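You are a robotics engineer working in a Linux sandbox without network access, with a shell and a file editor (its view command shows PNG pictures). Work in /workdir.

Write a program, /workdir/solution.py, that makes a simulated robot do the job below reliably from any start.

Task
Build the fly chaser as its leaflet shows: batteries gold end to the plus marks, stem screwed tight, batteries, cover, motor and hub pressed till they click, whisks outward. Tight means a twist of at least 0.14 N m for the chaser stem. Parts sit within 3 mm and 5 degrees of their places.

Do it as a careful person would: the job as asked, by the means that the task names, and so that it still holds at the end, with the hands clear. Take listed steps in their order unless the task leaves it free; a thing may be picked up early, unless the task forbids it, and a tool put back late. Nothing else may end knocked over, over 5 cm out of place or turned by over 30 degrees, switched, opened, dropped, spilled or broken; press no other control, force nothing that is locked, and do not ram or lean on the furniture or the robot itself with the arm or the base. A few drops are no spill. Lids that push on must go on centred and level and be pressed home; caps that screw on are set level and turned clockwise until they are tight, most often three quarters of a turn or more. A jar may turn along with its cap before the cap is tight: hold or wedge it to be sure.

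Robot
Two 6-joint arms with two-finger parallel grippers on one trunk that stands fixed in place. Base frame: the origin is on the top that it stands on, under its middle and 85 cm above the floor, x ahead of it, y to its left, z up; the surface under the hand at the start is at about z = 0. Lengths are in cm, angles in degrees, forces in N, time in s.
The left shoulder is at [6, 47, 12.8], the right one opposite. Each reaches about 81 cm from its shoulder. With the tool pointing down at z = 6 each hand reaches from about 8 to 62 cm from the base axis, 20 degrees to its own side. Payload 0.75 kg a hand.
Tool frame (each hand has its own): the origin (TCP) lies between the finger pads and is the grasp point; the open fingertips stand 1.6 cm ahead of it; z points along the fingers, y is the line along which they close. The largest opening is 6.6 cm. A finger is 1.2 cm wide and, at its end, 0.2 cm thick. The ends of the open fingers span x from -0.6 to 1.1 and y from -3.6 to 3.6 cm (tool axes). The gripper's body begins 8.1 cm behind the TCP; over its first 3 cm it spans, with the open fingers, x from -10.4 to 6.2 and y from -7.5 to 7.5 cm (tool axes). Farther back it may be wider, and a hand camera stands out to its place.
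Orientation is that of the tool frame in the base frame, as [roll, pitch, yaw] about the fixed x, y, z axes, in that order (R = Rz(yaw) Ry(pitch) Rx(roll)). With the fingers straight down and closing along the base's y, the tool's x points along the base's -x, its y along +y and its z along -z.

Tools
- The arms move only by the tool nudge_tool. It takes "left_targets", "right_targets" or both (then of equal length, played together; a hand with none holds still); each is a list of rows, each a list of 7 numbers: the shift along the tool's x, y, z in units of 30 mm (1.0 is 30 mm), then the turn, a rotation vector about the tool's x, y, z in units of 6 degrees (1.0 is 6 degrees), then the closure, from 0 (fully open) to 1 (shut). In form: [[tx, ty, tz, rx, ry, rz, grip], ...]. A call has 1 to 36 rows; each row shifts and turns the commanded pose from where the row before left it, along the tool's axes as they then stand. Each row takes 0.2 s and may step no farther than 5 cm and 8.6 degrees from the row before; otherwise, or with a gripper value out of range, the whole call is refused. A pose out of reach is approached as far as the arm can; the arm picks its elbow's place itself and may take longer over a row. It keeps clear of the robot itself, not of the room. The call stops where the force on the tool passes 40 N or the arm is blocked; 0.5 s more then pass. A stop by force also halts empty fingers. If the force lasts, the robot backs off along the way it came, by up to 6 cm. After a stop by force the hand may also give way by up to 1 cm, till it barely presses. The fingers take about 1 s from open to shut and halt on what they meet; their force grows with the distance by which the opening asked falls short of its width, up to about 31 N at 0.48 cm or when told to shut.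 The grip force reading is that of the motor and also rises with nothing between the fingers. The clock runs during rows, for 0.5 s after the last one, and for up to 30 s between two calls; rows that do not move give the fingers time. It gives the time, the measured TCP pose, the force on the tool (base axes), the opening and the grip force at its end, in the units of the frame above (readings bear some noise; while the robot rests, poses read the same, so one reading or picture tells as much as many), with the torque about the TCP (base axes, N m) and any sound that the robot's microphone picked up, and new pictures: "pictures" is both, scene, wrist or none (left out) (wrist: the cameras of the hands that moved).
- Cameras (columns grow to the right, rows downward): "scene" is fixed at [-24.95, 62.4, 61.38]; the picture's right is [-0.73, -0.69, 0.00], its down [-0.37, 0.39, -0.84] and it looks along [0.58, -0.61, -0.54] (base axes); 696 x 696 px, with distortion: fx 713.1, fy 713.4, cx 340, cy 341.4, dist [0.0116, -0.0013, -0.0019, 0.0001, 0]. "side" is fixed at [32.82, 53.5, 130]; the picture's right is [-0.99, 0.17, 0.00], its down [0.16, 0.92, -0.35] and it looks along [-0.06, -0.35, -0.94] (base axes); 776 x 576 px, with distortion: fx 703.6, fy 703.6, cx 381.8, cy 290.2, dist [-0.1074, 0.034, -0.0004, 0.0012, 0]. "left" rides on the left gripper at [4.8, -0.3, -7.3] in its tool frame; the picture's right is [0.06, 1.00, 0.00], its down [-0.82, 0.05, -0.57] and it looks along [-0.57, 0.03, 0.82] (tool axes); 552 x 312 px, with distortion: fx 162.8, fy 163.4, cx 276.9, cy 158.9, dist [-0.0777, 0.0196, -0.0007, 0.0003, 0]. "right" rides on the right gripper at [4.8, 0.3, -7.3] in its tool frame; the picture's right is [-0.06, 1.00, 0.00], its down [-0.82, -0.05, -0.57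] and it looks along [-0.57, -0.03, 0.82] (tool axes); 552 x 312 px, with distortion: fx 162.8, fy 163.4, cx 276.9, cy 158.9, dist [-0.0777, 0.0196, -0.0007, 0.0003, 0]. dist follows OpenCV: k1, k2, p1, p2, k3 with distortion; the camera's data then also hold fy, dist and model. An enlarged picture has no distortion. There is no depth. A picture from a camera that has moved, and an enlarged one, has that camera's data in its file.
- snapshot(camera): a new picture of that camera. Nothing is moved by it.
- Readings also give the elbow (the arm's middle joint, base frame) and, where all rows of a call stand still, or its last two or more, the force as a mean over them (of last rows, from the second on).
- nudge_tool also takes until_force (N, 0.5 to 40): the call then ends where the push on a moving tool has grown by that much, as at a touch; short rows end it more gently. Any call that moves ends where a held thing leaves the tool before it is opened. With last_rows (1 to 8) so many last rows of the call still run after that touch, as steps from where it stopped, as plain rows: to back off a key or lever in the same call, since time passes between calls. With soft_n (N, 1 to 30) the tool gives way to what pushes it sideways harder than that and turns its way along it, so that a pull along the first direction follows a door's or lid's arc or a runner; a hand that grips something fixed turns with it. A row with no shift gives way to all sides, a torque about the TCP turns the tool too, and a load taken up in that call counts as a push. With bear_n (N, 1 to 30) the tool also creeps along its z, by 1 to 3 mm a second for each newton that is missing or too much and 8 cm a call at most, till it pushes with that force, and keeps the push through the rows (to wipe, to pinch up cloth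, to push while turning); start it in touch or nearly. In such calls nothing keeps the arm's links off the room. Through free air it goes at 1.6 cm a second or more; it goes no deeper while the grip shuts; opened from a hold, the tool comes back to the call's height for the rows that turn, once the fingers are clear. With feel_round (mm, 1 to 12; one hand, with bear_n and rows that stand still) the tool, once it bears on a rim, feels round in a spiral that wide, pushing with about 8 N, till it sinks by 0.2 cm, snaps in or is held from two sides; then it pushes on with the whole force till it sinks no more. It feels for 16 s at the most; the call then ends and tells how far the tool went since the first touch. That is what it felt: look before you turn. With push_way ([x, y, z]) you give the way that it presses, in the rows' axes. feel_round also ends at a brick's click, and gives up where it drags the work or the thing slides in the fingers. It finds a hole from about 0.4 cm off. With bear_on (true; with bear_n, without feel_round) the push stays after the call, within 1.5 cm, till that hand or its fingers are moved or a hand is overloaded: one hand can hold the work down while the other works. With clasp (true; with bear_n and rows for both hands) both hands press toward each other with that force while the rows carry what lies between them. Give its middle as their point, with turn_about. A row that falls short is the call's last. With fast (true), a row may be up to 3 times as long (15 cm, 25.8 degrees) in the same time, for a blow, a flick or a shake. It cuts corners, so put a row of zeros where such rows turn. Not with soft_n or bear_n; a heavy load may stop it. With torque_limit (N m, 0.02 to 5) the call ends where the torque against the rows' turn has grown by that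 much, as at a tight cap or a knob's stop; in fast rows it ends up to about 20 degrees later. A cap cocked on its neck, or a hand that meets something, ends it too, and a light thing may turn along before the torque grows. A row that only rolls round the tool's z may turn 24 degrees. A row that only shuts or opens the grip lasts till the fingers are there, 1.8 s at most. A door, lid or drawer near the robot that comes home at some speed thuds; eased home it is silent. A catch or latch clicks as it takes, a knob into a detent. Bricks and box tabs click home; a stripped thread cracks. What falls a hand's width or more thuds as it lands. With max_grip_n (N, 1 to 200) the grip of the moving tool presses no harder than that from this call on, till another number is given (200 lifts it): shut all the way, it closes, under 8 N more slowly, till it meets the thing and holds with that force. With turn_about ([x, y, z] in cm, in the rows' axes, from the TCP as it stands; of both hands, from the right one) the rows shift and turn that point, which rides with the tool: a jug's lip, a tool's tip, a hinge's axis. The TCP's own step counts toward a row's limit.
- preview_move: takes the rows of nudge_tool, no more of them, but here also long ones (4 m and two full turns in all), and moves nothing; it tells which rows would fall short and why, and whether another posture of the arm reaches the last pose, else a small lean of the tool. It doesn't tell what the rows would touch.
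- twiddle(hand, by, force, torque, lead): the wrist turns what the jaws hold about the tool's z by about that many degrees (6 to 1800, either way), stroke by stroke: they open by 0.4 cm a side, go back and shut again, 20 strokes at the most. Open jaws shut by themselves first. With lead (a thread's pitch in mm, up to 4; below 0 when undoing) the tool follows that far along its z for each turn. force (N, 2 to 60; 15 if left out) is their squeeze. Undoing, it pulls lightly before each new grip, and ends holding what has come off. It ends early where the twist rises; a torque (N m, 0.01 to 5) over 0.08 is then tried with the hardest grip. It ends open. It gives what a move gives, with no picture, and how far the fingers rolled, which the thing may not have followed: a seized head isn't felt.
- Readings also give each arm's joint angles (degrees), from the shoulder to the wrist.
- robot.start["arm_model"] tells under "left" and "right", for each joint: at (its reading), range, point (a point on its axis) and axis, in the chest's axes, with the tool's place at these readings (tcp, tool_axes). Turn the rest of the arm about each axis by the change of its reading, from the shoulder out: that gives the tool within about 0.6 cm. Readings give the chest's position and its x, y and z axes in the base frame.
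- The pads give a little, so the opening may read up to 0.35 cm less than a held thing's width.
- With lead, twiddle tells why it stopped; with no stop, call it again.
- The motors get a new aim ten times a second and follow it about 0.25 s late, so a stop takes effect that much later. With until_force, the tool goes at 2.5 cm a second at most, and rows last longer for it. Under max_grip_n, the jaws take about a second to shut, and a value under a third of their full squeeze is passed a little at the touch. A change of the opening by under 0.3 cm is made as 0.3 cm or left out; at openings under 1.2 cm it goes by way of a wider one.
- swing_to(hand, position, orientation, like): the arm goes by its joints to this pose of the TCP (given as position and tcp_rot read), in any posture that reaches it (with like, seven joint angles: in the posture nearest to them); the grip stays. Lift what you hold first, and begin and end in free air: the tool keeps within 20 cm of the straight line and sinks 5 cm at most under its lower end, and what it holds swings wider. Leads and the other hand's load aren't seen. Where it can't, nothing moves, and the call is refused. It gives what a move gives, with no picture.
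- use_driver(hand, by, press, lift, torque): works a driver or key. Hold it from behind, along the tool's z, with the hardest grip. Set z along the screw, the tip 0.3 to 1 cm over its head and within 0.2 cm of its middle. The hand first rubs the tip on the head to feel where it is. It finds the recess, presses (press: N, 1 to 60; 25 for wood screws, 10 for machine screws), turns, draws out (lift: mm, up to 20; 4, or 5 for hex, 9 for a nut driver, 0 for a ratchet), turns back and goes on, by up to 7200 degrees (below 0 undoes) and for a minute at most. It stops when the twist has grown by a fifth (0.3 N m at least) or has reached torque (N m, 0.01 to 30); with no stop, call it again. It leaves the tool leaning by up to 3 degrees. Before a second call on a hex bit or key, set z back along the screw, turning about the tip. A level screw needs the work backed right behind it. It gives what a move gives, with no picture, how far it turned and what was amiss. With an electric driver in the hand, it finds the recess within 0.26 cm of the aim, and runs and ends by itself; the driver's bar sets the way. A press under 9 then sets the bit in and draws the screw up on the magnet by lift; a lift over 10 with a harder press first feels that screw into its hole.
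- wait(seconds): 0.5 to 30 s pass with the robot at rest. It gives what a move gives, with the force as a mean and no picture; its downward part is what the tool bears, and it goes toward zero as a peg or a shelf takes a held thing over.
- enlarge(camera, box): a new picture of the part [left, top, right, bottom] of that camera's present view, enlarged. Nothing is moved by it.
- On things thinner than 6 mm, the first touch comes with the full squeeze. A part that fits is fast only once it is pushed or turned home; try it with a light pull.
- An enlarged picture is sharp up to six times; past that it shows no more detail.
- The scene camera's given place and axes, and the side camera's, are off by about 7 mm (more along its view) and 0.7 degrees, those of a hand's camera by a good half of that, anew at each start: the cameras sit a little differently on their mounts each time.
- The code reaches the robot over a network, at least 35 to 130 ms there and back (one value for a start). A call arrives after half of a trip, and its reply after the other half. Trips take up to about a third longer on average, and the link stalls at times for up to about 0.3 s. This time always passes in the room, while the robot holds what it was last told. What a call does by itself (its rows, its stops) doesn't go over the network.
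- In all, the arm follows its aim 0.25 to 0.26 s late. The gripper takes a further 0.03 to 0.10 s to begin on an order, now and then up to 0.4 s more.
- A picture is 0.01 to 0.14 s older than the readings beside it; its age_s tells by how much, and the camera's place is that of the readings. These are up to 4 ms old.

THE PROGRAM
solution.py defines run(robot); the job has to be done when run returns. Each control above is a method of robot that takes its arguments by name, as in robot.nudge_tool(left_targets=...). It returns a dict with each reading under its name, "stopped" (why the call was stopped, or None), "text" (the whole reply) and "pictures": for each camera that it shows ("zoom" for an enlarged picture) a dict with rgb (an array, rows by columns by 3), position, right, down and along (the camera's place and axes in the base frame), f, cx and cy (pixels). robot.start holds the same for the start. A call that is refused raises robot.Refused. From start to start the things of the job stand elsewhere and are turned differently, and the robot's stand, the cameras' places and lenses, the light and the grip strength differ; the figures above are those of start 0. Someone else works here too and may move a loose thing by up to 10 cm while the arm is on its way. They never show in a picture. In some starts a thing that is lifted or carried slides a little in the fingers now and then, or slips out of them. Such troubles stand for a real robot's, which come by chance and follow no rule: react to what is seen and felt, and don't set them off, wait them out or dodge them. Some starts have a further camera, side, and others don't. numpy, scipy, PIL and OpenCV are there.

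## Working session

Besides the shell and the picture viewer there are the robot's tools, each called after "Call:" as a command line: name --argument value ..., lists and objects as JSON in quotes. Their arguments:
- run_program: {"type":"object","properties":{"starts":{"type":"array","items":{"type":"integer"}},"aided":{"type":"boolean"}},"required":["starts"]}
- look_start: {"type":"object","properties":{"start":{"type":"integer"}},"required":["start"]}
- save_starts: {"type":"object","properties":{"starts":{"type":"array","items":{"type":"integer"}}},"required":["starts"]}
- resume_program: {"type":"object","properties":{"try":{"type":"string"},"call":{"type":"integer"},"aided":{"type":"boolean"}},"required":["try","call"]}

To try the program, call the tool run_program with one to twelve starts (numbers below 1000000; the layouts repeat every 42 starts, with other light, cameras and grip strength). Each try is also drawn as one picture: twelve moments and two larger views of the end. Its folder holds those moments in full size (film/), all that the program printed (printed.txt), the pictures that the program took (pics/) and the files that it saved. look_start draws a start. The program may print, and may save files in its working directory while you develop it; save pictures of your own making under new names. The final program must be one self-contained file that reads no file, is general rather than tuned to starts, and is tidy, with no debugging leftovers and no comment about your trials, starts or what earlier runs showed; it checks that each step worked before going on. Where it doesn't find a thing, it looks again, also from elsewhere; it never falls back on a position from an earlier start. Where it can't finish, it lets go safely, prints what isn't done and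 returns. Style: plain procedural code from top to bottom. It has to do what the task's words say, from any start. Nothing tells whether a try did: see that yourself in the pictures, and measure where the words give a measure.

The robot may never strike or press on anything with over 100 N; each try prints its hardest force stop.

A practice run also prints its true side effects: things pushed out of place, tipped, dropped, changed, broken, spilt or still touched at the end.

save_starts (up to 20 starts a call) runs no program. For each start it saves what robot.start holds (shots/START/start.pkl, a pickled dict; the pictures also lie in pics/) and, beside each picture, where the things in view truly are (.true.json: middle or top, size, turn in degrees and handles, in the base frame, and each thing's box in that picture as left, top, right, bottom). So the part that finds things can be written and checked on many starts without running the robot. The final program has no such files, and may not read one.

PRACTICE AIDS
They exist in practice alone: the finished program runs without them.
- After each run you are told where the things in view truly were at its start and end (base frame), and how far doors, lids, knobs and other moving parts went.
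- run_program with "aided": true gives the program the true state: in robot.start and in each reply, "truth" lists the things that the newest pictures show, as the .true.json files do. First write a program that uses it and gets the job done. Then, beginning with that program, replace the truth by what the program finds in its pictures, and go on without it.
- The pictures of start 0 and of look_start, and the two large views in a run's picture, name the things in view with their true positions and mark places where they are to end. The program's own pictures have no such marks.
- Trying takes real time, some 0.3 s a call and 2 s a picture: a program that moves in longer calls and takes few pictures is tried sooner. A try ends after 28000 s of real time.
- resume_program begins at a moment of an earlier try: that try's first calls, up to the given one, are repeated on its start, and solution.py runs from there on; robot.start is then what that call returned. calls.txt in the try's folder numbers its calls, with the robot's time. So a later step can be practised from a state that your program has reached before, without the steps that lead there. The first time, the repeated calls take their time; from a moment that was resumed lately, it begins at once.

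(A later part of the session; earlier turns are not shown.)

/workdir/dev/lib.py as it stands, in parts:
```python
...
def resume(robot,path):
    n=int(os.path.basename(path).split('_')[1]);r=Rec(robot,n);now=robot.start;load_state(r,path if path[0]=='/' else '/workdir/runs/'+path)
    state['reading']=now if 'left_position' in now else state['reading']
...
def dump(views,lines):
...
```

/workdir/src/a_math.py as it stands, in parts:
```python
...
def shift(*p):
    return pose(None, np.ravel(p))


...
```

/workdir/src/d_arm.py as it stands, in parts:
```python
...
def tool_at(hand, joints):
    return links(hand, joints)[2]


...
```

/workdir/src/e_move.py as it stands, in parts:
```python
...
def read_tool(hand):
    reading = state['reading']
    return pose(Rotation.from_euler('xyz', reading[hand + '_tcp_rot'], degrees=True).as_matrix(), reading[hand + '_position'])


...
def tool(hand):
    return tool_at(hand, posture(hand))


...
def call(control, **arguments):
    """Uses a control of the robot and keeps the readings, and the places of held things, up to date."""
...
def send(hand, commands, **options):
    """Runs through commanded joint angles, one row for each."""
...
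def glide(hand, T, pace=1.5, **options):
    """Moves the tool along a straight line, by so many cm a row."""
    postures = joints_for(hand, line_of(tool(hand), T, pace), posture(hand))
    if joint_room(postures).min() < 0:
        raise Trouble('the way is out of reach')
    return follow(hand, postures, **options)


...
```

```bash
cd /workdir; cat src/i_grasp.py src/j_hold.py
```

```text
# ---------------------------------------------------------------------------
# Choosing grasps
# ---------------------------------------------------------------------------

def grasps(points, toward, closing, width, beyond, tilts=(0,), cost=0.0, seats=False):
    """A family of grasps about points of a part: the fingers come toward them, leaning by the tilts about the line
    that they close along, and their tips reach beyond them, or less far at a cost."""
    poses, costs = [], []
    for (k, point), tilt, less, side in product(enumerate(points), tilts, (0, 0.3, 0.6), BOTH):
        z, slant = rot(tilt * closing) @ toward, np.radians(abs(tilt))
        R = frames(np.cross(side * closing, z), z)
        depth = (beyond - less - 0.6 * np.sin(slant)) / np.cos(slant)
        if depth > 0.1 and beyond - less > 0.35:
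            poses.append(pose(R, point) @ shift(-0.2, 0, min(depth, beyond + 0.2) - 1.58))
            costs.append(cost + 1.5 * k + 4 * less + abs(tilt) / 10)
    return dict(poses=np.array(poses), costs=np.array(costs), width=width, seats=seats)


SOME_TILTS, ALL_TILTS = (0, 12, -12, 24, -24), (0, 12, -12, 24, -24, 36, -36, 48, -48)
GRASPS = dict(
    battery=[grasps([(0, 0, 0)], -Z, Y, 1.44, 0.8, SOME_TILTS, seats=True),
             grasps([(1.7, 0, 0), (-1.7, 0, 0), (0, 0, 0)], -Z, Y, 1.44, 0.8, ALL_TILTS, 3)] + [
        grasps([(1.8 * k, 0, 0)], -k * X, Y, 1.44, 0.7, SOME_TILTS, 5) for k in BOTH],
    cover=[grasps([(0, 0, 3.3)], -Z, Y, 1.32, 0.75, SOME_TILTS + (36, -36), seats=True)] + [
        grasps([(0, 3.27 * k, 0.8)], Z, Y, 0.2, 0.8, ALL_TILTS, 5) for k in BOTH] + [
        grasps([(1.3 * k, 0, 3.3)], -k * X, Y, 1.32, 0.7, (0,), 5) for k in BOTH],
    stem=[grasps([(0, 0, 10.7)], -Z, Y, 2.18, 1.2, seats=True),
          grasps([(0, 0, 6), (0, 0, 4.5)], -X, Y, 2.18, 1.0, ALL_TILTS, 3)],
    motor=[grasps([(0, 0, 2.9)], -Z, Y, 3.4, 1.2, SOME_TILTS, seats=True),
           grasps([(0, 0, 1.2), (0, 0, 2.2)], -X, Y, 3.4, 1.0, ALL_TILTS, 3)],
    hub=[grasps([(0, 0, 0.85)], -Z, Y, 1.79, 0.65, SOME_TILTS, seats=True),
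         grasps([(2.1, 0, 0.8)], Z, Y, 1.44, 0.6, SOME_TILTS, 3)] + [
        grasps([(2.1, 0, 0.8)], k * Y, Z, 1.59, 0.6, SOME_TILTS, 3) for k in BOTH] + [
        grasps([(2.1, 0, 0.8)], -X, closing, 1.5, 0.6, SOME_TILTS, 4) for closing in (Y, Z)],
    whisk=[grasps([(0, 0, 0.85)], -Z, Y, 1.4, 0.65, SOME_TILTS + (36, -36), seats=True)] + [
        grasps([(3.5, 0, 1), (5, 0, 1), (7, 0, 1)], k * Y, Z, 0.18, 0.7, SOME_TILTS, 3) for k in BOTH] + [
        grasps([(3, 0, 1), (4.5, 0, 1)], k * Z, Y, 1.6, 0.7, SOME_TILTS, 5) for k in BOTH] + [
        grasps([(0, 0, -0.65)], Z, closing, 0.8, 0.5, SOME_TILTS, 3) for closing in (X, Y)])
ROUND = np.arange(0, 360, 12)
ALIKE = dict(battery=hinge(0, ROUND), cover=hinge(2, [0, 180]), stem=hinge(2, ROUND),
             motor=hinge(2, ROUND), hub=hinge(2, [0, 180]), whisk=hinge(2, [0]))
SPARE = (1.8, 0.8)
BACK_OFF = 5.0


def comfort(postures):
    """A cost for postures near the joints' stops or with the wrist straight or much twisted."""
    cost = np.maximum(18 - joint_room(postures), 0) / 4 + np.maximum(35 - abs(postures[..., 4]), 0) / 8
    cost += np.maximum(abs(postures[..., 3]) - 50, 0) / 25 + np.maximum(postures[..., 2] - 125, 0) / 5
    return np.where((joint_room(postures) > 2.5) & (abs(postures[..., 4]) > 12), cost, np.inf)


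def work_costs(hand, poses, away, width, bodies, near=0.05):
    """The cost of bringing the tool to each of these poses from the way given, with the fingers so far open."""
    postures = joints_for(hand, poses)
    cost, balls = comfort(postures), hand_balls(width)
    for far, finger_room, arm_room in ((0, near, 0.6), (BACK_OFF / 2, near, 0.6), (BACK_OFF, 0.5, 0.9)):
        ok = np.flatnonzero(np.isfinite(cost))
        back = poses[ok]
        back[:, :3, 3] += far * np.broadcast_to(away, (len(poses), 3))[ok]
        joints = joints_for(hand, back, postures[ok])
        cost[ok] += np.where(abs(joints - postures[ok]).max(1) < 35, comfort(joints) / 3, np.inf)
        joints, ok = joints[np.isfinite(cost[ok])], ok[np.isfinite(cost[ok])]
        if len(ok):
            room = clearance(arm_balls(hand, joints, balls), bodies)
            fingers, arm = room[:, :FINGERS].min(1), room[:, FINGERS:].min(1)
            tight = 6 * np.maximum(0.25 - fingers, 0) + np.maximum(2.5 - arm, 0)
            cost[ok] += np.where((fingers > finger_room) & (arm > arm_room), tight, np.inf)
    return cost


def picks(hand, body, family):
    """The ways of taking a lying part with the grasps of a family."""
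    holds = (ALIKE[body['name']][:, None] @ family['poses']).reshape(-1, 4, 4)
    poses = body['T'] @ holds
    steep = np.flatnonzero((poses[:, 2, 2] < -0.6) & (abs(poses[:, 2, 1]) < 0.45))
    costs, widths = np.full(len(poses), np.inf), np.zeros(len(poses))
    for extra, spare in enumerate(SPARE):
        width, tried = min(family['width'] + spare, FULL_OPENING), steep[np.isinf(costs[steep])]
        costs[tried] = work_costs(hand, poses[tried], -poses[tried, :3, 2], width, things_but(body))
        costs[tried] += 3 * extra + 10 * abs(poses[tried, 2, 1]) + state['random'].uniform(0, state['doubt'], len(tried))
        widths[tried] = width
    count = len(family['costs'])
    best = costs.reshape(-1, count).argmin(0) * count + np.arange(count)
    return [dict(hand=hand, cost=costs[k] + cost, grasp=holds[k], open=widths[k], width=family['width'], seats=family['seats'])
            for k, cost in zip(best, family['costs']) if np.isfinite(costs[k])]


def seat_costs(hand, body, goals, grasps, width):
    """For each grasp, the least cost of setting a part at one of the goals, and that goal."""
    goals = (np.array(goals)[:, None] @ ALIKE[body['name']]).reshape(-1, 4, 4)
    poses = goals[:, None] @ grasps
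    flat = poses.reshape(-1, 4, 4)
    costs = np.full(len(flat), np.inf)
    level = np.flatnonzero((abs(flat[:, 2, 1]) < 0.25) & (flat[:, 2, 2] < -0.5))
    costs[level] = work_costs(hand, flat[level], Z, width + 0.5, things_but(body), -0.12) + 20 * abs(flat[level, 2, 1])
    costs[level] += np.nan_to_num(abs(joints_for(hand, flat[level])[:, 5])) / 120
    costs = costs.reshape(poses.shape[:2])
    return costs.min(0), goals[costs.argmin(0)]


def offers(hand, body, goals):
    """The grasps that a hand may take a part over with: those that set it at a goal or, without goals, the others."""
    found = []
    for family in GRASPS[body['name']]:
        if family['seats'] == (goals is not None):
            costs = family['costs'] + (seat_costs(hand, body, goals, family['poses'], family['width'])[0] if goals else 0)
            found += [dict(hand=hand, cost=cost, grasp=alike @ grasp, open=min(family['width'] + SPARE[0], FULL_OPENING),
                           width=family['width'], seats=family['seats'])
                      for grasp, cost in zip(family['poses'], costs) if np.isfinite(cost) for alike in ALIKE[body['name']]]
    return found


def meetings(hold, body, takes):
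    """Yields the ways for the other hand to take a part from this hold, the best first; each tells the giver's posture."""
    giver, taker, random = hold['hand'], OTHER[hold['hand']], state['random']
    takes = [take for take in takes if take['grasp'][:3, 2] @ hold['grasp'][:3, 2] < 0.5]
    takes = sorted(takes, key=lambda take: take['cost'] + random.uniform(0, 4))[:250]
    giving = [dict(balls=carried(hold['grasp'] @ shift(-back * Z), hand_balls(hold['width'] + spare))) for back, spare in ((0, 0), (1.5, 1))]
    room = np.array([clearance(carried(take['grasp'], hand_balls(take['open'])), giving).min() for take in takes])
    takes = [dict(take, cost=take['cost'] + 12 * max(0.6 - r, 0)) for take, r in zip(takes, room) if r > 0.15]
    if not takes:
        return
    places = np.zeros((4000, 4, 4)) + np.eye(4)
    places[:, :3, :3] = Rotation.random(len(places), random_state=random).as_matrix()
    places[:, :3, 3] = random.uniform((16, -22, 16), (38, 22, 32), (len(places), 3))
    postures = joints_for(giver, places @ hold['grasp'])
    costs = comfort(postures) + abs(places[:, 1, 3]) / 20
    keep = np.flatnonzero(costs < 6)[:400]
    skin = carried(inv(hold['grasp']), body['shape']['skin'])
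    keep = keep[room_at(giver, postures[keep], things_but(body), np.vstack([hand_balls(hold['width']), skin])) > 3.5]
    poses = places[keep, None] @ np.array([take['grasp'] for take in takes])
    costs = costs[keep, None] + comfort(joints_for(taker, poses)) + [take['cost'] for take in takes] + 2 * poses[..., 2, 2]
    for k in np.argsort(costs, axis=None)[:80]:
        i, j = divmod(k, len(takes))
        T, own, joints = poses[i, j][None], (places[keep[i]] @ hold['grasp'])[None], postures[keep[i]]
        bodies = things_but(body) + [dict(balls=arm_balls(giver, joints, hand_balls(hold['width'])))]
        cost = costs[i, j] + work_costs(taker, T, -T[:, :3, 2], takes[j]['open'], bodies)[0]
        if np.isfinite(cost):
            bodies[-1] = dict(balls=arm_balls(taker, joints_for(taker, T[0]), hand_balls(takes[j]['width'])))
            if np.isfinite(work_costs(giver, own, -own[:, :3, 2], hold['width'] + 1, bodies)[0]):
                yield dict(takes[j], cost=cost, posture=joints)


def way_on(hold, body, goals, passes):
    """The cost of setting a held part in place after so many handovers, and the first of them."""
    if passes == 0:
        return seat_costs(hold['hand'], body, goals, hold['grasp'][None], hold['width'])[0][0] if hold['seats'] else np.inf, None
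    takes = offers(OTHER[hold['hand']], body, goals if passes == 1 else None)
    for meeting in islice(meetings(hold, body, takes), 0, 40, 5):
        cost = 0 if passes == 1 else way_on(meeting, body, goals, 1)[0]
        if np.isfinite(cost):
            return meeting['cost'] + cost + 12, meeting
    return np.inf, None


def choose_pick(body, goals):
    """The best way to take a lying part so that it can be set at one of the goals."""
    holds = sorted((hold for hand in HANDS for family in GRASPS[body['name']] for hold in picks(hand, body, family)),
                   key=lambda hold: hold['cost'])
    finishers, best = [hand for hand in HANDS if offers(hand, body, goals)], dict(cost=np.inf)
    for passes in range(3):
        fitting = [hold for hold in holds if (OTHER[hold['hand']] if passes == 1 else hold['hand']) in finishers]
        good = 0
        for hold in fitting[:40 if passes else None]:
            if hold['cost'] + 12 * passes < best['cost'] and (good < 3 or not passes):
                cost = hold['cost'] + way_on(hold, body, goals, passes)[0]
                good, best = good + np.isfinite(cost), min(best, dict(hold, cost=cost), key=lambda plan: plan['cost'])
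    if np.isinf(best['cost']):
        raise Trouble(f"no grasp brings the {body['name']} to its place")
    return best


# ---------------------------------------------------------------------------
# Taking and holding parts
# ---------------------------------------------------------------------------

def viewers(point):
    """The hands, first the one whose shoulder is nearer to a point."""
    return sorted(HANDS, key=lambda hand: norm(SHOULDER[hand] - point))


def inspect(body, hand=None, rests=None):
    """Looks at a lying part closely from two sides and finds its pose afresh.  Returns the views, or None if it is not there."""
    hand, views = hand or viewers(middle_of(body))[0], []
    park(OTHER[hand])
    grip(hand, FULL_OPENING)
    size = np.ptp(body['shape']['points'], axis=0).max()
    for _ in range(2):
        views.append(look_at(hand, skin_of(body), solid_things(body), views, (12 + 0.6 * size, 18 + 0.6 * size)))
    found = find_near(views, body['name'], middle_of(body), 2.0, rests or PARTS[body['name']]['rests'], body)
    if found is None or refine(views, found, 7, stands_for=body) < 0.42:
        return None
    body.update(found)
    return views


def approach(hand, T, away):
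    """Travels to where the tool can glide to a pose against a way, as near to it as there is room for."""
    goal = joints_for(hand, T)
    postures = joints_for(hand, np.array([shift(far * away) @ T for far in BACK_OFF + np.arange(0, 9, 2)]), goal)
    postures = postures[np.cumprod((joint_room(postures) > 1) & (abs(postures - goal).max(1) < 60)) > 0]
    if not len(postures):
        raise Trouble('the place is out of reach')
    room = room_at(hand, postures, obstacles(hand))
    travel(hand, postures[np.argmax(np.minimum(room, 2.2) - 0.03 * np.arange(len(room)))])


def withdraw(hand, away, least=BACK_OFF):
    """Glides along a way till the arm has room about it."""
    T = tool(hand)
    poses = np.array([shift(far * away) @ T for far in least + np.arange(-3, 9, 1.5)])
    postures = joints_for(hand, poses, posture(hand))
    keep = np.cumprod((joint_room(postures) > 1) & (abs(postures - posture(hand)).max(1) < 60)) > 0
    if keep.any():
        room = np.minimum(room_at(hand, postures[keep], obstacles(hand)), 2.2)
        glide(hand, poses[np.argmax(room - 0.03 * abs(np.arange(len(room)) - 2))], 1.2)


def take(body, plan):
    """Closes a hand about a part, having checked on the way in that it lies where it was seen."""
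    hand = plan['hand']
    grip(hand, plan['open'])
    T = body['T'] @ plan['grasp']
    approach(hand, T, -T[:3, 2])
    glide(hand, T @ shift(-3 * Z))
    view = close_up(hand, skin_of(body), 1.0)
    check = dict(body)
    if refine([view], check, 24, (0.15, 1.5), body) < 0.35 or norm(gap(body['T'], check['T'])[:3]) > 0.6:
        raise Trouble(f"the {body['name']} is not where it was seen")
    print('   hover',round(check['match'],2),gap(body['T'],check['T']))
    T = check['T'] @ plan['grasp']
    glide(hand, T @ shift(-1.2 * Z), 0.6)
    settle(hand, T @ shift(-1.2 * Z), within=0.08, way=T[:3, 2])
    glide(hand, T, 0.4)
    print('   at',gap(T,tool(hand)))
    grip(hand, 0)
    print('   shut',opening(hand),state['reading'][hand+'_grip_force'])
    if not -0.55 < opening(hand) - plan['width'] < 0.35:
        raise Trouble(f"the fingers missed the {body['name']}")
    body.update(in_hand=inv(tool(hand)) @ check['T'], width=plan['width'], seats=plan['seats'])
    state[hand]['held'] = body


def measure_held(hand, views=()):
    """Finds how the part sits in the fingers."""
    body, T = state[hand]['held'], tool(hand)
    views = [close_up(hand, skin_of(body), 0.8), *views]
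    before = body['T']
    for reach in (30, 10):
        match = refine(views, body, reach, ((0.3, 0.1, 0.3), (2, 6, 2), T[:3, :3]))
    print('   held',round(match,2),gap(inv(T)@before,inv(T)@body['T']),np.sqrt(np.diag(body['cov'])))
    body['in_hand'] = inv(tool(hand)) @ body['T']
    return views


def let_go(hand, spare=0.9):
    body = state[hand]['held']
    state[hand]['held'] = None
    grip(hand, opening(hand) + spare)
    return body


def bring(hand, goal, height):
    """Brings the held part to a height over its goal."""
    body = state[hand]['held']
    cost, goals = seat_costs(hand, body, [goal], inv(body['in_hand'])[None], body['width'])
    if np.isinf(cost[0]):
        raise Trouble(f"the {body['name']} cannot be set in place as it is held")
    approach(hand, shift(height * Z) @ goals[0] @ inv(body['in_hand']), Z)
    return goals[0]


def hold_of(hand):
    body = state[hand]['held']
    return dict(hand=hand, grasp=inv(body['in_hand']), width=body['width'], seats=body['seats'])


def hand_over(giver, meeting):
    """The other hand looks at the held part, takes it, and the giver draws back."""
    taker, body = OTHER[giver], state[giver]['held']
    park(taker)
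    travel(giver, meeting['posture'])
    state[giver]['held'], views = None, []
    grip(taker, FULL_OPENING)
    size = np.ptp(body['shape']['points'], axis=0).max()
    for _ in range(2):
        views.append(look_at(taker, skin_of(body), solid_things(body), views, (12 + 0.6 * size, 18 + 0.6 * size), (-20, 85), most_hidden=0.6))
    before = body['T']
    for reach in (30, 8):
        match = refine(views, body, reach, (0.5, 3))
    print('   air', round(match, 2), gap(before, body['T']))
    take(body, meeting)
    grip(giver, opening(giver) + 1.2)
    withdraw(giver, -tool(giver)[:3, 2])
    park(giver)
```

```bash
cd /workdir; cat dev/lib.py solution.py; cat dev/show.py dev/jr.py dev/m.py dev/pl.py
```

```text
"""dev helpers: loads the src modules"""
import glob,pickle,json,time,sys,os
for _f in sorted(glob.glob('/workdir/src/*.py')): exec(compile(open(_f).read(),_f,'exec'))
np.set_printoptions(precision=2,suppress=True,linewidth=200)
_s=open('/workdir/dev/shapes_p.py').read()
exec(_s[_s.index('def mkview'):])
ALL=pickle.load(open('/workdir/dev/truth.pkl','rb'))
def undist(p):
    K=np.array([[p['f'],0,p['cx']],[0,p['fy'],p['cy']],[0,0,1]]);K2=K.copy();K2[1,1]=p['f']
    return {**p,'rgb':cv2.undistort(p['rgb'],K,np.array(p['dist']),None,K2)}
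def start(s): return pickle.load(open(f'/workdir/shots/{s}/start.pkl','rb'))
def crop(v,P,r,n=480):
    px,d=project(v,P);k=n/2/(r*v['f']/d)
    M=np.array([[k,0,n/2-k*px[0]],[0,k,n/2-k*px[1]]])
    return dict(v,rgb=cv2.warpAffine(v['rgb'],M,(n,n),flags=cv2.INTER_CUBIC),f=v['f']*k,c=v['c']*k+M[:,2])
def rd_tool(h,r): return pose(Rotation.from_euler('xyz',r[h+'_tcp_rot'],degrees=True).as_matrix(),r[h+'_position'])
def rd_q(h,r): return np.delete(r[h+'_joint angles'],2)
def tr(things,name): return [t for t in things if t['name']==name]
def room_from_truth(th):
    B=[make_body('table',np.eye(4)),make_body('trunk',np.eye(4))]
    for n,k in(('board','small parts board'),('leaflet','fly chaser leaflet'),('scale','market dial scale')):
        for t in tr(th,k):B.append(make_body(n,pose(rot((t['yaw']+90)*Z),[*t['centre'][:2],0])))
    B.append(make_body('printer',B[2]['T']@shift(26.1,41,0)))
    for t in tr(th,'chaser stem'):B.append(make_body('stem',shift(*t['centre'][:2],.8)))
    for t in tr(th,'fly chaser base'):B.append(make_body('base',pose(rot(t['yaw']*Z),[*t['centre'][:2],.8])))
    for t in tr(th,'battery cover'):B.append(make_body('cover',pose(rot(t['yaw']*Z),[*t['centre'][:2],.8])))
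    return B
def plot(series,xl,yl,w=300,h=220,grid=(1,.5),line=False):
    im=np.full((h,w,3),255,np.uint8);f=lambda x,y:(int((x-xl[0])/(xl[1]-xl[0])*w),int(h-(y-yl[0])/(yl[1]-yl[0])*h))
    for x in np.arange(np.ceil(xl[0]/grid[0]),xl[1]/grid[0])*grid[0]:cv2.line(im,f(x,yl[0]),f(x,yl[1]),(120,)*3 if x==0 else(220,)*3)
    for y in np.arange(np.ceil(yl[0]/grid[1]),yl[1]/grid[1])*grid[1]:cv2.line(im,f(xl[0],y),f(xl[1],y),(120,)*3 if y==0 else(220,)*3)
    for (xs,ys),c in zip(series,[(255,0,0),(0,0,255),(0,160,0),(0,160,200),(200,0,200),(0,0,0)]*9):
        P=[f(x,y) for x,y in zip(xs,ys) if np.isfinite(x+y)]
        for p in P:cv2.circle(im,p,2,c,-1)
        if line and P:cv2.polylines(im,[np.array(P)],False,c)
    return cv2.rectangle(im,(0,0),(w-1,h-1),(0,0,0))
def pack(v): return {**{k:v[k] for k in('hand','joints','f','c','T')},'rgb':v['rgb'].round().clip(0,255).astype(np.uint8),'opening':float(2*v['hiders'][0]['shape']['points'][:,1][v['hiders'][0]['shape']['points'][:,1]>=0].min())}
def unpack(v):
    v=dict(v,rgb=v['rgb'].astype(np.float32));v['hiders']=[dict(shape=make_shape(finger_solids(v['opening'],HIDDEN)),T=v['T']@inv(state[v['hand']]['mount']))];v['maps']={};v['open']=sight_map(v,[]);return v
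def bgr(v): return v['rgb'][...,::-1].clip(0,255).astype(np.uint8)
def truth_of(s):
    A=ALL[s%42];return A
def offline(D):
    class R: pass
    r=R();r.start=dict(pictures=D['start']);begin(r)
    for h in HANDS: state[h]['mount']=state[h]['seat']=D['seat'][h]
TN=dict(base='fly chaser base',battery='chaser battery',cover='battery cover',stem='chaser stem',motor='motor head',hub='red rotor hub',whisk='pink fly whisk',board='small parts board',leaflet='fly chaser leaflet',scale='market dial scale')
def versus(b,th,off=(0,0,0)):
    c=middle_of(b)-off;t=min(tr(th,TN[b['name']]),key=lambda t:norm(c-t['centre']));R=b['T'][:3,:3]
    yaw=heading(R[:,2] if b['name']=='motor' else R[:,0])
    return f"{b['name']:8s} m{b['match']:.2f} d{c-t['centre']} yaw {(yaw-t['yaw']+180)%360-180:.0f} tilt {angle(R[:,2],Z):.0f}/{t['tilt']}"
class Rec:
    """records the replies"""
    def __init__(s,robot,n0=0):
        s.r=robot;s.start=robot.start;s.Refused=robot.Refused;s.n=n0;s.f=open('rec.pkl','wb');pickle.dump(('start',{},robot.start),s.f);s.f.flush()
    def __getattr__(s,name):
        if name[0]=='_':raise AttributeError(name)
        def c(**k):
            s.n+=1
            try:r=getattr(s.r,name)(**k)
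            except s.Refused as e:
                pickle.dump((name,k,str(e)),s.f);s.f.flush();raise
            pickle.dump((name,k,{**r,'pictures':{a:{**b,'rgb':cv2.imencode('.png',b['rgb'],[cv2.IMWRITE_PNG_COMPRESSION,1])[1]} for a,b in r['pictures'].items()}}),s.f);s.f.flush();return r
        return c
def records(d):
    f=open(d+'/rec.pkl','rb');L=[]
    while True:
        try:L.append(pickle.load(f))
        except EOFError:return L
class Diverged(BaseException):pass
class Replay:
    class Refused(Exception):pass
    def __init__(s,d,n=0):
        s.L=records(d);s.start=s.L[0][2];s.n=n
    def __getattr__(s,name):
        if name[0]=='_':raise AttributeError(name)
        def c(**k):
            s.n+=1
            if s.n>=len(s.L) or s.L[s.n][0]!=name:raise Diverged(f'call {s.n}: {name} vs {s.L[s.n][0] if s.n<len(s.L) else None}')
            r=s.L[s.n][2]
            if isinstance(r,str):raise s.Refused(r)
            return {**r,'pictures':{a:{**b,'rgb':cv2.imdecode(b['rgb'],-1)} for a,b in r['pictures'].items()}}
        return c
def layout(d=None): return ALL[int((d or os.getcwd()).split('start')[-1])%42]
def save_state(label):
    n=state['robot'].n
    pickle.dump(dict({k:v for k,v in state.items() if k!='robot'},start=state['robot'].start),open(f'ck_{n:04d}_{label}.pkl','wb'))
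def load_state(robot,path):
    S=pickle.load(open(path,'rb'));start=S.pop('start');state.clear();state.update(S,robot=robot)
    robot.start=start
    for b in state['things']:
        if b['name'] in SHAPES:b['shape']=SHAPES[b['name']]
def resume(robot,path):
    n=int(os.path.basename(path).split('_')[1]);r=Rec(robot,n);now=robot.start;load_state(r,path if path[0]=='/' else '/workdir/runs/'+path)
    state['reading']=now if 'left_position' in now else state['reading']
def F(h): return state['reading'][h+'_force']
def sound(r):
    return [l for l in r['text'].split('\n') if any(w in l.lower() for w in('sound','heard','click','thud','crack'))]
def strain(h):
    q=read_joints(h);c=state[h]['command'];r=state['reading']
    W=np.r_[np.array(r.get(h+'_mean force',r[h+'_force']))/100,np.radians(r[h+'_ft_torque'])]
    return f"F{np.round(W[:3]*100)} defl{None if c is None else q-c+sag(h,q)} tau{np.degrees(jacobian(h,q).T@W)}"
_nd=[0]
def dump(views,lines):
    ims=[]
    for v in views:
        im=bgr(v).copy()
        for vv,b,l in lines:
            if vv is v:
                w=pull(v,b,l,1.2)[1];px=project(v,apply(b['T'],l['local']))[0]
                for p,ww in zip(px,w):cv2.circle(im,tuple(np.rint(p*16).astype(int)),18,(0,255,0) if ww>.4 else (255,0,255),-1,cv2.LINE_AA,4)
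        ims.append(im)
    _nd[0]+=1;mont(ims,len(ims),f'fit{_nd[0]:02d}.jpg',640)
def extra(r): return {k:v for k,v in r.items() if not k.startswith(('left','right','chest')) and k not in('text','t','truth','pictures','stops so far') and v}
def truth(name,r=None): return [(t['centre'],t['yaw'],t['tilt']) for t in (r or state['reading']).get('truth',[]) if t['name']==TN[name]]
def offline_state(path):
    class R: Refused=KeyError;n=0
    load_state(R(),glob.glob('/workdir/runs/'+path)[0])
def fetch(b,G):
    V=inspect(b);print(versus(b,layout()))
    plan=choose_pick(b,G);print('plan',plan['hand'],round(plan['cost'],1),plan['grasp'][:3,2]);h=plan['hand']
    park(OTHER[h]);take(b,plan);withdraw(h,Z);measure_held(h)
    while True:
        for passes in range(3):
            cost,m=way_on(hold_of(h),b,G,passes)
            if np.isfinite(cost):break
        if passes==0:return h
        hand_over(h,m);h=OTHER[h];measure_held(h)
def hover(h,target,seat,pts):
    b=state[h]['held'];e=JOINTS[b['name']]['entry'];tip=JOINTS[b['name']]['tip']
    g=bring(h,target['T']@seat,e+1);seat=inv(target['T'])@g
    at=lambda z:target['T']@shift(0,0,z)@seat@inv(b['in_hand'])
    P=lambda:apply(b['in_hand'],tip)
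    glide(h,at(e+1.4));pts=apply(target['T']@seat,pts)
    w=place_watcher(h,pts);print('watch',w)
    compare(h,target,pts,w,24,(0.4,1.5))
    glide(h,at(e+.4),.5);settle(h,at(e+.4),P());compare(h,target,pts,w,14,(0.1,.5))
    settle(h,at(e+.3),P());compare(h,target,pts,w,14,(0.1,.5));print('hover miss',gap(at(e+.3)@shift(P()),tool(h)@shift(P())))
    state['job']=dict(h=h,seat=seat,pts=pts,w=w,target=target)
    return at
def job():
    J=state['job'];h=J['h'];b=state[h]['held'];target=J['target']
    return h,b,target,(lambda z:target['T']@shift(0,0,z)@J['seat']@inv(b['in_hand'])),J
def pushtest(n=6,step=5):
    h,b,target,at,J=job();tip=apply(b['in_hand'],JOINTS[b['name']]['tip'])
    r=glide(h,at(0),.25);print(gap(at(0),tool(h)),strain(h)[:17],extra(r))
    for k in range(n):
        if r['stopped'] or r.get('heard'):break
        r=lean(h,-step*target['T'][:3,2],tip);print(gap(at(0),tool(h)),strain(h)[:17],extra(r))
    compare(h,target,J['pts'],J['w'],14,(0.2,2));print('seat miss',gap(target['T']@J['seat'],b['T']))
exec(open('/workdir/dev/lib.py').read())
def run(robot):
    resume(robot,glob.glob('/workdir/runs/026_start18/ck*hover*')[0]);h='right'
    glide(h,shift(0,0,6)@tool(h));D=[]
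    sg=np.array([1,1,-1,1,1,1])
    for way,n,st in((1,8,.2),(-1,14,.2),(1,14,.2),(-1,6,.5),(1,24,.1)):
        for k in range(n):
            c=state[h]['command']+way*st*sg;send(h,np.array([c,c]));q=read_joints(h);D.append((c,q,sag(h,q),state['reading']['t']))
    pickle.dump(D,open('loop.pkl','wb'))
exec(open('/workdir/dev/lib.py').read())
d=sys.argv[1];h=sys.argv[2];a=int(sys.argv[3]) if len(sys.argv)>3 else 0;b=int(sys.argv[4]) if len(sys.argv)>4 else 9999
L=records(glob.glob(f'/workdir/runs/{d}*')[0])
for i,(n,k,r) in list(enumerate(L))[a:b]:
    if isinstance(r,str): print(i,n,r);continue
    if 'left_position' not in r: continue
    ks={x:(len(y) if x.endswith('targets') else y) for x,y in k.items() if x not in('position','orientation','like','pictures','seconds')}
    print(i,n[:5],*[f'{x[:6]}={y}' for x,y in ks.items()],f"t{r['t']:.1f}",np.array(r[h+'_position']),'F',np.array(r[h+'_force']).round(0),'T',np.array(r[h+'_ft_torque']),r[h+'_opening'],r['stopped'] or '',*sound(r))
__name__='m';exec(open('/workdir/dev/stiff.py').read())
S=[s for s in series(glob.glob(f'/workdir/runs/{sys.argv[1]}*')[0]) if s[0]==sys.argv[2]]
a,b=int(sys.argv[3]),int(sys.argv[4])
for p,s in list(zip(S,S[1:]))[a:b]:
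    print(s[1][:4],'dcmd',s[3]-p[3],'dq',s[2]-p[2],'defl',s[2]-s[3]+s[5])
import sys,glob,cv2,numpy as np
d=glob.glob(f'/workdir/runs/{sys.argv[1]}*')[0];F=sorted(glob.glob(d+'/fit*.jpg'))
if len(sys.argv)>2:F=[F[int(k)] for k in sys.argv[2:]]
I=[cv2.imread(f) for f in F];W=max(i.shape[1] for i in I)
cv2.imwrite('/workdir/pics/a.jpg',np.vstack([np.pad(i,((0,0),(0,W-i.shape[1]),(0,0))) for i in I]));print(len(F))
exec(open('/workdir/dev/lib.py').read())
def plans():
  base=named('base')[0];T=dict(base=base['T'])
  for n,J in JOINTS.items():
    T[n]=T[J['on']]@J['seats'][0]
    for b in named(n):
        t=time.time();G=[T[n]]
        try:
            p=choose_pick(b,G);ps=[k for k in range(3) if np.isfinite(way_on(p,b,G,k)[0])][:1]
            o=f"{p['hand']} cost {p['cost']:.1f} passes {ps} at {(p['grasp']@shift(0,0,1.58))[:3,3]} z {p['grasp'][:3,2]} open {p['open']-p['width']:.1f}"
        except Trouble as e:o=str(e)
        print(s,n,middle_of(b).round(),o,round(time.time()-t,1))
for s in sys.argv[1:]:
  offline_state(f'*_start{s}/ck*stock*');plans()
```

View /workdir/start0/pics/000_scene.png

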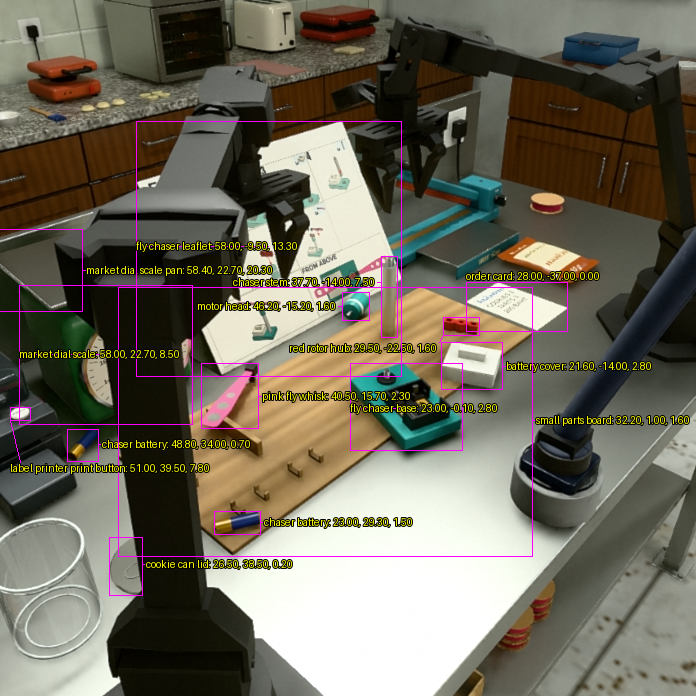

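```bash
cd /workdir; ls runs/026_start18 runs/027_start18; cat runs/026_start18/printed.txt | tail -40; python dev/jr.py 027 right 0 70 | cut -c1-170
```

```text
runs/026_start18:
calls.txt
ck_0219_bat2.pkl
ck_0269_hover.pkl
ck_0280_cover.pkl
film
film.png
fit01.jpg
fit02.jpg
fit03.jpg
fit04.jpg
fit05.jpg
fit06.jpg
fit07.jpg
fit08.jpg
pics
printed.txt
rec.pkl
solution.py

runs/027_start18:
calls.txt
film
film.png
loop.pkl
pics
printed.txt
rec.pkl
solution.py
battery  m0.85 d[-1.05  0.08  0.27] yaw 0 tilt 7/124
plan left 10.1 [-0.21  0.2  -0.96]
   hover 0.85 [ 0.06 -0.02  0.04  2.11 -1.07  0.23]
   at [-0.08  0.07 -0.01 -0.02 -0.32  0.08]
   shut 1.29 32.5
   held 0.78 [ 0.02 -0.08  0.02 -7.55  0.24  1.01] [0.01 0.   0.02 1.3  0.33 0.09]
watch True
   cmp 0.71 0.77 held [-0.03 -0.01  0.07  0.4  -0.25  0.08] on [ 0.02  0.    0.04 -0.24 -0.03  0.13]
   cmp 0.65 0.73 held [-0.01  0.    0.02  0.19 -0.21  0.67] on [ 0.01  0.01 -0.    0.15 -0.1  -0.11]
   cmp 0.7 0.72 held [ 0.03 -0.01 -0.04 -0.13  0.2  -0.25] on [-0.03  0.02  0.02 -0.06  0.03 -0.03]
hover miss [-0.01  0.    0.07  0.28 -0.15  0.6 ]
[-0.01 -0.08  0.32 -0.24 -0.09 -0.22] F[ 1. -2.  4.] de {}
[-0.03 -0.05  0.05 -0.17  0.03 -0.29] F[-0.  2.  8.] de {}
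[-0.03 -0.05  0.04 -0.16  0.03 -0.29] F[-3.  4. 13.] de {}
[-0.02  0.    0.   -0.22  0.09 -0.21] F[ 2. -6. 22.] de {'heard': 'snap'}
   cmp 0.5 0.66 held [-0.18  0.04  0.16  0.03 -2.75  0.55] on [ 0.02 -0.02 -0.08  0.35 -0.14 -0.23]
seat miss [ 0.08 -0.08 -0.05 -2.93 -0.93 -0.77]
cover    m0.70 d[-0.93  0.06  0.05] yaw -180 tilt 0/0
plan right 0.7 [ 0.  0. -1.]
   hover 0.8 [-0.04  0.08 -0.   -0.06 -1.62 -0.19]
   at [ 0.08  0.09  0.21  0.25 -0.14  0.03]
   shut 1.29 33.0
   held 0.73 [ 0.    0.14  0.04 -0.41  1.67 -0.06] [0.01 0.01 0.01 0.2  0.17 0.09]
watch True
   cmp 0.74 0.62 held [ 0.01  0.   -0.01  0.66 -0.09  0.1 ] on [ 0.01 -0.08  0.02  0.08  0.4  -0.11]
   cmp 0.75 0.64 held [-0.   -0.01 -0.01  0.27  0.01 -0.11] on [ 0.    0.    0.04 -0.36 -0.21  0.07]
   cmp 0.75 0.63 held [ 0.    0.   -0.   -0.   -0.03 -0.03] on [ 0.02  0.   -0.01 -0.03 -0.06 -0.05]
hover miss [-0.1   0.08 -0.19  0.19  0.09  0.07]
[-0.37  0.61  1.13  1.41 -0.55  0.8 ] F[ 2.  6. 13.] de {}
[-0.36  0.61  1.12  1.48 -0.49  0.73] F[ 2.  6. 19.] de {}
[-0.35  0.61  1.11  1.51 -0.51  0.82] F[ 3.  9. 26.] de {}
[-0.33  0.6   1.09  1.47 -0.51  0.9 ] F[-4. -6. 26.] de {}
[-0.32  0.57  1.09  1.42 -0.45  0.87] F[ 1.  4. 34.] de {}
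[-0.3   0.56  1.06  1.36 -0.66  0.87] F[ 0.  1. -0.] de {'stopped': 'stopped in row 4 (right hand): the force on the tool passed its limit at 40 N (the readings are from after the stop); the commanded pose is now the measured one', 'stopped in row 4 (right hand)': 'the force on the tool passed its limit at 40 N (the readings are from after the stop); the commanded pose is now the measured one'}
   cmp 0.74 0.63 held [ 0.73  0.07 -0.21 -1.08 13.75  0.7 ] on [ 0.01 -0.05  0.03 -0.32 -0.16  0.19]
seat miss [ -0.02   0.01   1.18 -11.24  -5.29   0.  ]
```

```bash
cd /workdir; cat > dev/lp2.py <<'E'
exec(open('/workdir/dev/lib.py').read())
D=pickle.load(open('/workdir/runs/027_start18/loop.pkl','rb'));h='right'
c0,q0=D[0][0],D[0][1]
print(c0,q0)
for c,q,s,t in D:
    print(round(t,1),round((c-c0)[0],2),q-q0,'  tcp cmd',(tool_at(h,c)-tool_at(h,c0))[:3,3],'got',(tool_at(h,q)-tool_at(h,q0))[:3,3])
E
python dev/lp2.py
```

```text
[ 63.08  36.25  48.42   0.9   90.88 -51.  ] [ 63.    37.04  49.1    0.6   90.97 -51.3 ]
257.2 0.0 [0. 0. 0. 0. 0. 0.]   tcp cmd [0. 0. 0.] got [0. 0. 0.]
258.2 0.2 [ 0.08  0.25 -0.34  0.39  0.29  0.1 ]   tcp cmd [-0.23  0.12 -0.08] got [-0.18  0.11 -0.05]
259.2 0.4 [ 0.31  0.28 -0.37  0.4   0.15  0.3 ]   tcp cmd [-0.46  0.23 -0.17] got [-0.35  0.26 -0.07]
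260.1 0.6 [ 0.45  0.69 -0.68  0.98  0.69  0.6 ]   tcp cmd [-0.69  0.35 -0.25] got [-0.68  0.34 -0.29]
261.1 0.8 [ 0.77  0.97 -1.08  0.89  0.94  1.  ]   tcp cmd [-0.92  0.46 -0.33] got [-0.9   0.5  -0.34]
262.1 1.0 [ 1.08  1.05 -1.23  1.09  0.9   1.3 ]   tcp cmd [-1.16  0.57 -0.41] got [-1.2   0.71 -0.33]
263.1 1.2 [ 1.11  1.05 -1.09  1.2   0.65  1.4 ]   tcp cmd [-1.39  0.68 -0.49] got [-1.24  0.78 -0.4 ]
264.1 1.4 [ 1.4   1.14 -1.06  1.3   1.28  1.7 ]   tcp cmd [-1.62  0.79 -0.58] got [-1.62  0.71 -0.51]
265.0 1.2 [ 1.41  1.32 -1.48  1.31  1.66  1.7 ]   tcp cmd [-1.39  0.68 -0.49] got [-1.63  0.72 -0.46]
266.0 1.0 [ 1.41  1.34 -1.4   1.    0.84  1.7 ]   tcp cmd [-1.16  0.57 -0.41] got [-1.42  0.91 -0.51]
267.0 0.8 [ 1.16  1.3  -1.32  0.99  1.08  1.4 ]   tcp cmd [-0.92  0.46 -0.33] got [-1.25  0.71 -0.52]
268.0 0.6 [ 0.96  1.35 -1.12  0.79  0.51  1.3 ]   tcp cmd [-0.69  0.35 -0.25] got [-0.96  0.72 -0.67]
268.9 0.4 [ 0.8   1.29 -0.73  0.6   0.27  1.1 ]   tcp cmd [-0.46  0.23 -0.17] got [-0.78  0.59 -0.82]
269.9 0.2 [ 0.53  1.28 -0.69  0.61  0.32  0.8 ]   tcp cmd [-0.23  0.12 -0.08] got [-0.57  0.45 -0.84]
270.9 -0.0 [ 0.48  1.28 -0.4   0.19 -0.09  0.7 ]   tcp cmd [ 0. -0.  0.] got [-0.37  0.41 -0.98]
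271.9 -0.2 [ 0.14  1.18 -0.31  0.22  0.1   0.4 ]   tcp cmd [ 0.23 -0.12  0.08] got [-0.14  0.19 -0.94]
272.9 -0.4 [ 0.12  0.89  0.22 -0.29 -0.58  0.3 ]   tcp cmd [ 0.46 -0.24  0.17] got [ 0.06  0.15 -0.95]
273.8 -0.6 [-0.22  0.85  0.29 -0.31 -0.48  0.  ]   tcp cmd [ 0.69 -0.36  0.25] got [ 0.33 -0.05 -0.95]
274.8 -0.8 [-0.42  0.43  0.78 -0.41 -1.18 -0.2 ]   tcp cmd [ 0.91 -0.48  0.33] got [ 0.56 -0.09 -0.81]
275.8 -1.0 [-0.57  0.35  0.83 -0.69 -1.14 -0.4 ]   tcp cmd [ 1.14 -0.61  0.42] got [ 0.76 -0.23 -0.76]
276.8 -1.2 [-0.89  0.27  0.9  -0.7  -0.98 -0.7 ]   tcp cmd [ 1.36 -0.73  0.5 ] got [ 0.99 -0.44 -0.73]
277.8 -1.4 [-0.9   0.17  0.87 -1.2  -1.31 -0.7 ]   tcp cmd [ 1.59 -0.86  0.59] got [ 1.21 -0.42 -0.61]
278.7 -1.2 [-0.92 -0.01  1.2  -1.21 -1.49 -0.7 ]   tcp cmd [ 1.36 -0.73  0.5 ] got [ 1.2  -0.47 -0.61]
279.7 -1.0 [-0.88 -0.02  1.22 -1.09 -1.17 -0.7 ]   tcp cmd [ 1.14 -0.61  0.42] got [ 1.08 -0.54 -0.62]
280.7 -0.8 [-0.9  -0.05  1.17 -0.5  -1.2  -0.7 ]   tcp cmd [ 0.91 -0.48  0.33] got [ 0.93 -0.43 -0.57]
281.7 -0.6 [-0.76 -0.06  1.21 -0.49 -1.26 -0.5 ]   tcp cmd [ 0.69 -0.36  0.25] got [ 0.81 -0.36 -0.57]
282.6 -0.4 [-0.55 -0.06  0.97 -0.28 -0.7  -0.3 ]   tcp cmd [ 0.46 -0.24  0.17] got [ 0.52 -0.34 -0.45]
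283.7 -0.2 [-0.23 -0.02  0.71 -0.17 -0.48  0.  ]   tcp cmd [ 0.23 -0.12  0.08] got [ 0.22 -0.18 -0.36]
284.7 -0.0 [ 0.02 -0.    0.51 -0.09 -0.39  0.3 ]   tcp cmd [ 0. -0.  0.] got [-0.   -0.03 -0.27]
285.7 0.2 [ 0.11 -0.03  0.31  0.31  0.03  0.4 ]   tcp cmd [-0.23  0.12 -0.08] got [-0.24  0.   -0.14]
286.6 0.4 [0.37 0.08 0.11 0.39 0.12 0.7 ]   tcp cmd [-0.46  0.23 -0.17] got [-0.46  0.15 -0.13]
287.6 0.6 [0.44 0.1  0.1  0.78 0.1  0.8 ]   tcp cmd [-0.69  0.35 -0.25] got [-0.64  0.25 -0.15]
288.6 0.8 [0.81 0.18 0.06 0.8  0.07 1.2 ]   tcp cmd [-0.92  0.46 -0.33] got [-0.95  0.43 -0.2 ]
289.6 1.0 [ 0.83  0.51 -0.2   1.31  0.65  1.2 ]   tcp cmd [-1.16  0.57 -0.41] got [-1.17  0.42 -0.37]
290.5 1.2 [ 1.04  0.61 -0.28  1.31  0.61  1.5 ]   tcp cmd [-1.39  0.68 -0.49] got [-1.33  0.54 -0.42]
291.5 1.4 [ 1.3   1.02 -0.84  1.3   1.01  1.5 ]   tcp cmd [-1.62  0.79 -0.58] got [-1.53  0.69 -0.51]
292.5 0.9 [ 1.28  1.01 -0.82  1.09  0.64  1.5 ]   tcp cmd [-1.04  0.52 -0.37] got [-1.39  0.76 -0.51]
293.5 0.4 [ 0.72  0.96 -0.76  0.81  0.46  1.  ]   tcp cmd [-0.46  0.23 -0.17] got [-0.81  0.53 -0.49]
294.4 -0.1 [ 0.33  0.91 -0.73  0.01  0.22  0.5 ]   tcp cmd [ 0.11 -0.06  0.04] got [-0.2   0.31 -0.47]
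295.4 -0.6 [-0.18  0.9  -0.57 -0.29 -0.11  0.  ]   tcp cmd [ 0.69 -0.36  0.25] got [ 0.36  0.1  -0.54]
296.4 -1.1 [-0.69  0.37  0.58 -0.89 -1.3  -0.5 ]   tcp cmd [ 1.25 -0.67  0.46] got [ 0.98 -0.19 -0.64]
297.4 -1.6 [-1.19 -0.24  1.24 -1.3  -1.74 -1.  ]   tcp cmd [ 1.81 -0.99  0.67] got [ 1.49 -0.55 -0.41]
298.4 -1.5 [-1.21 -0.25  1.24 -1.3  -1.73 -1.  ]   tcp cmd [ 1.7  -0.92  0.63] got [ 1.5  -0.56 -0.4 ]
299.3 -1.4 [-1.21 -0.26  1.27 -1.1  -1.5  -1.  ]   tcp cmd [ 1.59 -0.86  0.59] got [ 1.4  -0.61 -0.41]
300.3 -1.3 [-1.22 -0.25  1.2  -1.11 -1.47 -1.  ]   tcp cmd [ 1.48 -0.79  0.54] got [ 1.41 -0.6  -0.39]
301.3 -1.2 [-1.23 -0.32  1.26 -1.01 -1.23 -1.  ]   tcp cmd [ 1.36 -0.73  0.5 ] got [ 1.34 -0.68 -0.36]
302.3 -1.1 [-1.22 -0.33  1.24 -1.01 -1.24 -1.  ]   tcp cmd [ 1.25 -0.67  0.46] got [ 1.34 -0.67 -0.34]
303.2 -1.0 [-1.11 -0.31  1.13 -0.9  -1.16 -0.8 ]   tcp cmd [ 1.14 -0.61  0.42] got [ 1.22 -0.6  -0.3 ]
304.2 -0.9 [-0.96 -0.32  1.12 -0.88 -1.37 -0.7 ]   tcp cmd [ 1.03 -0.54  0.38] got [ 1.12 -0.46 -0.28]
305.2 -0.8 [-0.99 -0.31  0.8  -0.6  -0.7  -0.7 ]   tcp cmd [ 0.91 -0.48  0.33] got [ 1.   -0.54 -0.13]
306.2 -0.7 [-0.89 -0.34  0.81 -0.6  -0.67 -0.5 ]   tcp cmd [ 0.8  -0.42  0.29] got [ 0.91 -0.51 -0.11]
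307.2 -0.6 [-0.72 -0.35  0.92 -0.61 -1.15 -0.4 ]   tcp cmd [ 0.69 -0.36  0.25] got [ 0.83 -0.32 -0.15]
308.1 -0.5 [-0.6  -0.33  0.92 -0.5  -1.06 -0.3 ]   tcp cmd [ 0.57 -0.3   0.21] got [ 0.69 -0.28 -0.17]
309.1 -0.4 [-0.59 -0.32  0.9  -0.39 -1.09 -0.2 ]   tcp cmd [ 0.46 -0.24  0.17] got [ 0.65 -0.24 -0.17]
310.1 -0.3 [-0.51 -0.3   0.8  -0.   -0.49 -0.1 ]   tcp cmd [ 0.34 -0.18  0.12] got [ 0.38 -0.3  -0.14]
311.1 -0.2 [-0.44 -0.3   0.46 -0.01 -0.44  0.  ]   tcp cmd [ 0.23 -0.12  0.08] got [ 0.37 -0.19  0.04]
312.1 -0.1 [-0.29 -0.28  0.39  0.   -0.36  0.1 ]   tcp cmd [ 0.11 -0.06  0.04] got [ 0.24 -0.13  0.06]
313.0 0.0 [-0.15 -0.24  0.37  0.02 -0.41  0.2 ]   tcp cmd [-0.  0. -0.] got [ 0.13 -0.05  0.03]
314.0 0.1 [-0.02  0.4  -0.86 -0.01  0.54  0.3 ]   tcp cmd [-0.11  0.06 -0.04] got [0.06 0.08 0.08]
315.0 0.2 [-0.05  0.53 -1.    0.48  0.74  0.3 ]   tcp cmd [-0.23  0.12 -0.08] got [-0.07  0.12  0.03]
316.0 0.3 [-0.    0.55 -1.01  0.5   0.51  0.4 ]   tcp cmd [-0.34  0.18 -0.12] got [-0.08  0.22  0.02]
316.9 0.4 [ 0.26  0.62 -1.01  0.48  0.48  0.6 ]   tcp cmd [-0.46  0.23 -0.17] got [-0.29  0.34 -0.04]
317.9 0.5 [ 0.39  0.61 -0.79  0.5   0.37  0.8 ]   tcp cmd [-0.58  0.29 -0.21] got [-0.42  0.37 -0.15]
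318.9 0.6 [ 0.44  0.63 -0.81  0.91  0.33  0.9 ]   tcp cmd [-0.69  0.35 -0.25] got [-0.58  0.47 -0.16]
320.1 0.7 [ 0.48  0.66 -0.81  0.89  0.42  0.9 ]   tcp cmd [-0.81  0.41 -0.29] got [-0.62  0.46 -0.18]
321.0 0.8 [ 0.62  1.   -1.29  0.91  1.01  1.1 ]   tcp cmd [-0.92  0.46 -0.33] got [-0.76  0.48 -0.25]
```

```bash
cd /workdir; cat > solution.py <<'E'
exec(open('/workdir/dev/lib.py').read())
def run(robot):
    resume(robot,glob.glob('/workdir/runs/026_start18/ck*hover*')[0]);h='right'
    glide(h,shift(0,0,6)@tool(h));call('wait',seconds=2)
    T0=read_tool(h);q0=np.delete(state['reading'][h+'_joint angles'],2);D=[]
    def log(l):
        D.append((l,gap(T0,read_tool(h)),np.delete(state['reading'][h+'_joint angles'],2)-q0))
    def row(*v):
        call('nudge_tool',pictures='none',right_targets=[[*(np.array(v[:3])/3).tolist(),*(np.array(v[3:])/6).tolist(),1.0],[0]*6+[1.0]])
    for k in range(8):row(0,0,0,0,0,0);log('zero')
    for k in range(8):row(0,0,0.001*(-1)**k,0,0,0);log('tiny')
    for j in (4,3):
      for s in (1,-1):
        for k in range(7):
            c=state[h]['command'].copy();c[j]+=.1*s;send(h,np.array([c,c]));log(f'j{j}{s:+d}')
    for k in range(20):row(0,0,.1,0,0,0);log('down')
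    pickle.dump(D,open('loop.pkl','wb'))
E
```

```text
(no output)
```

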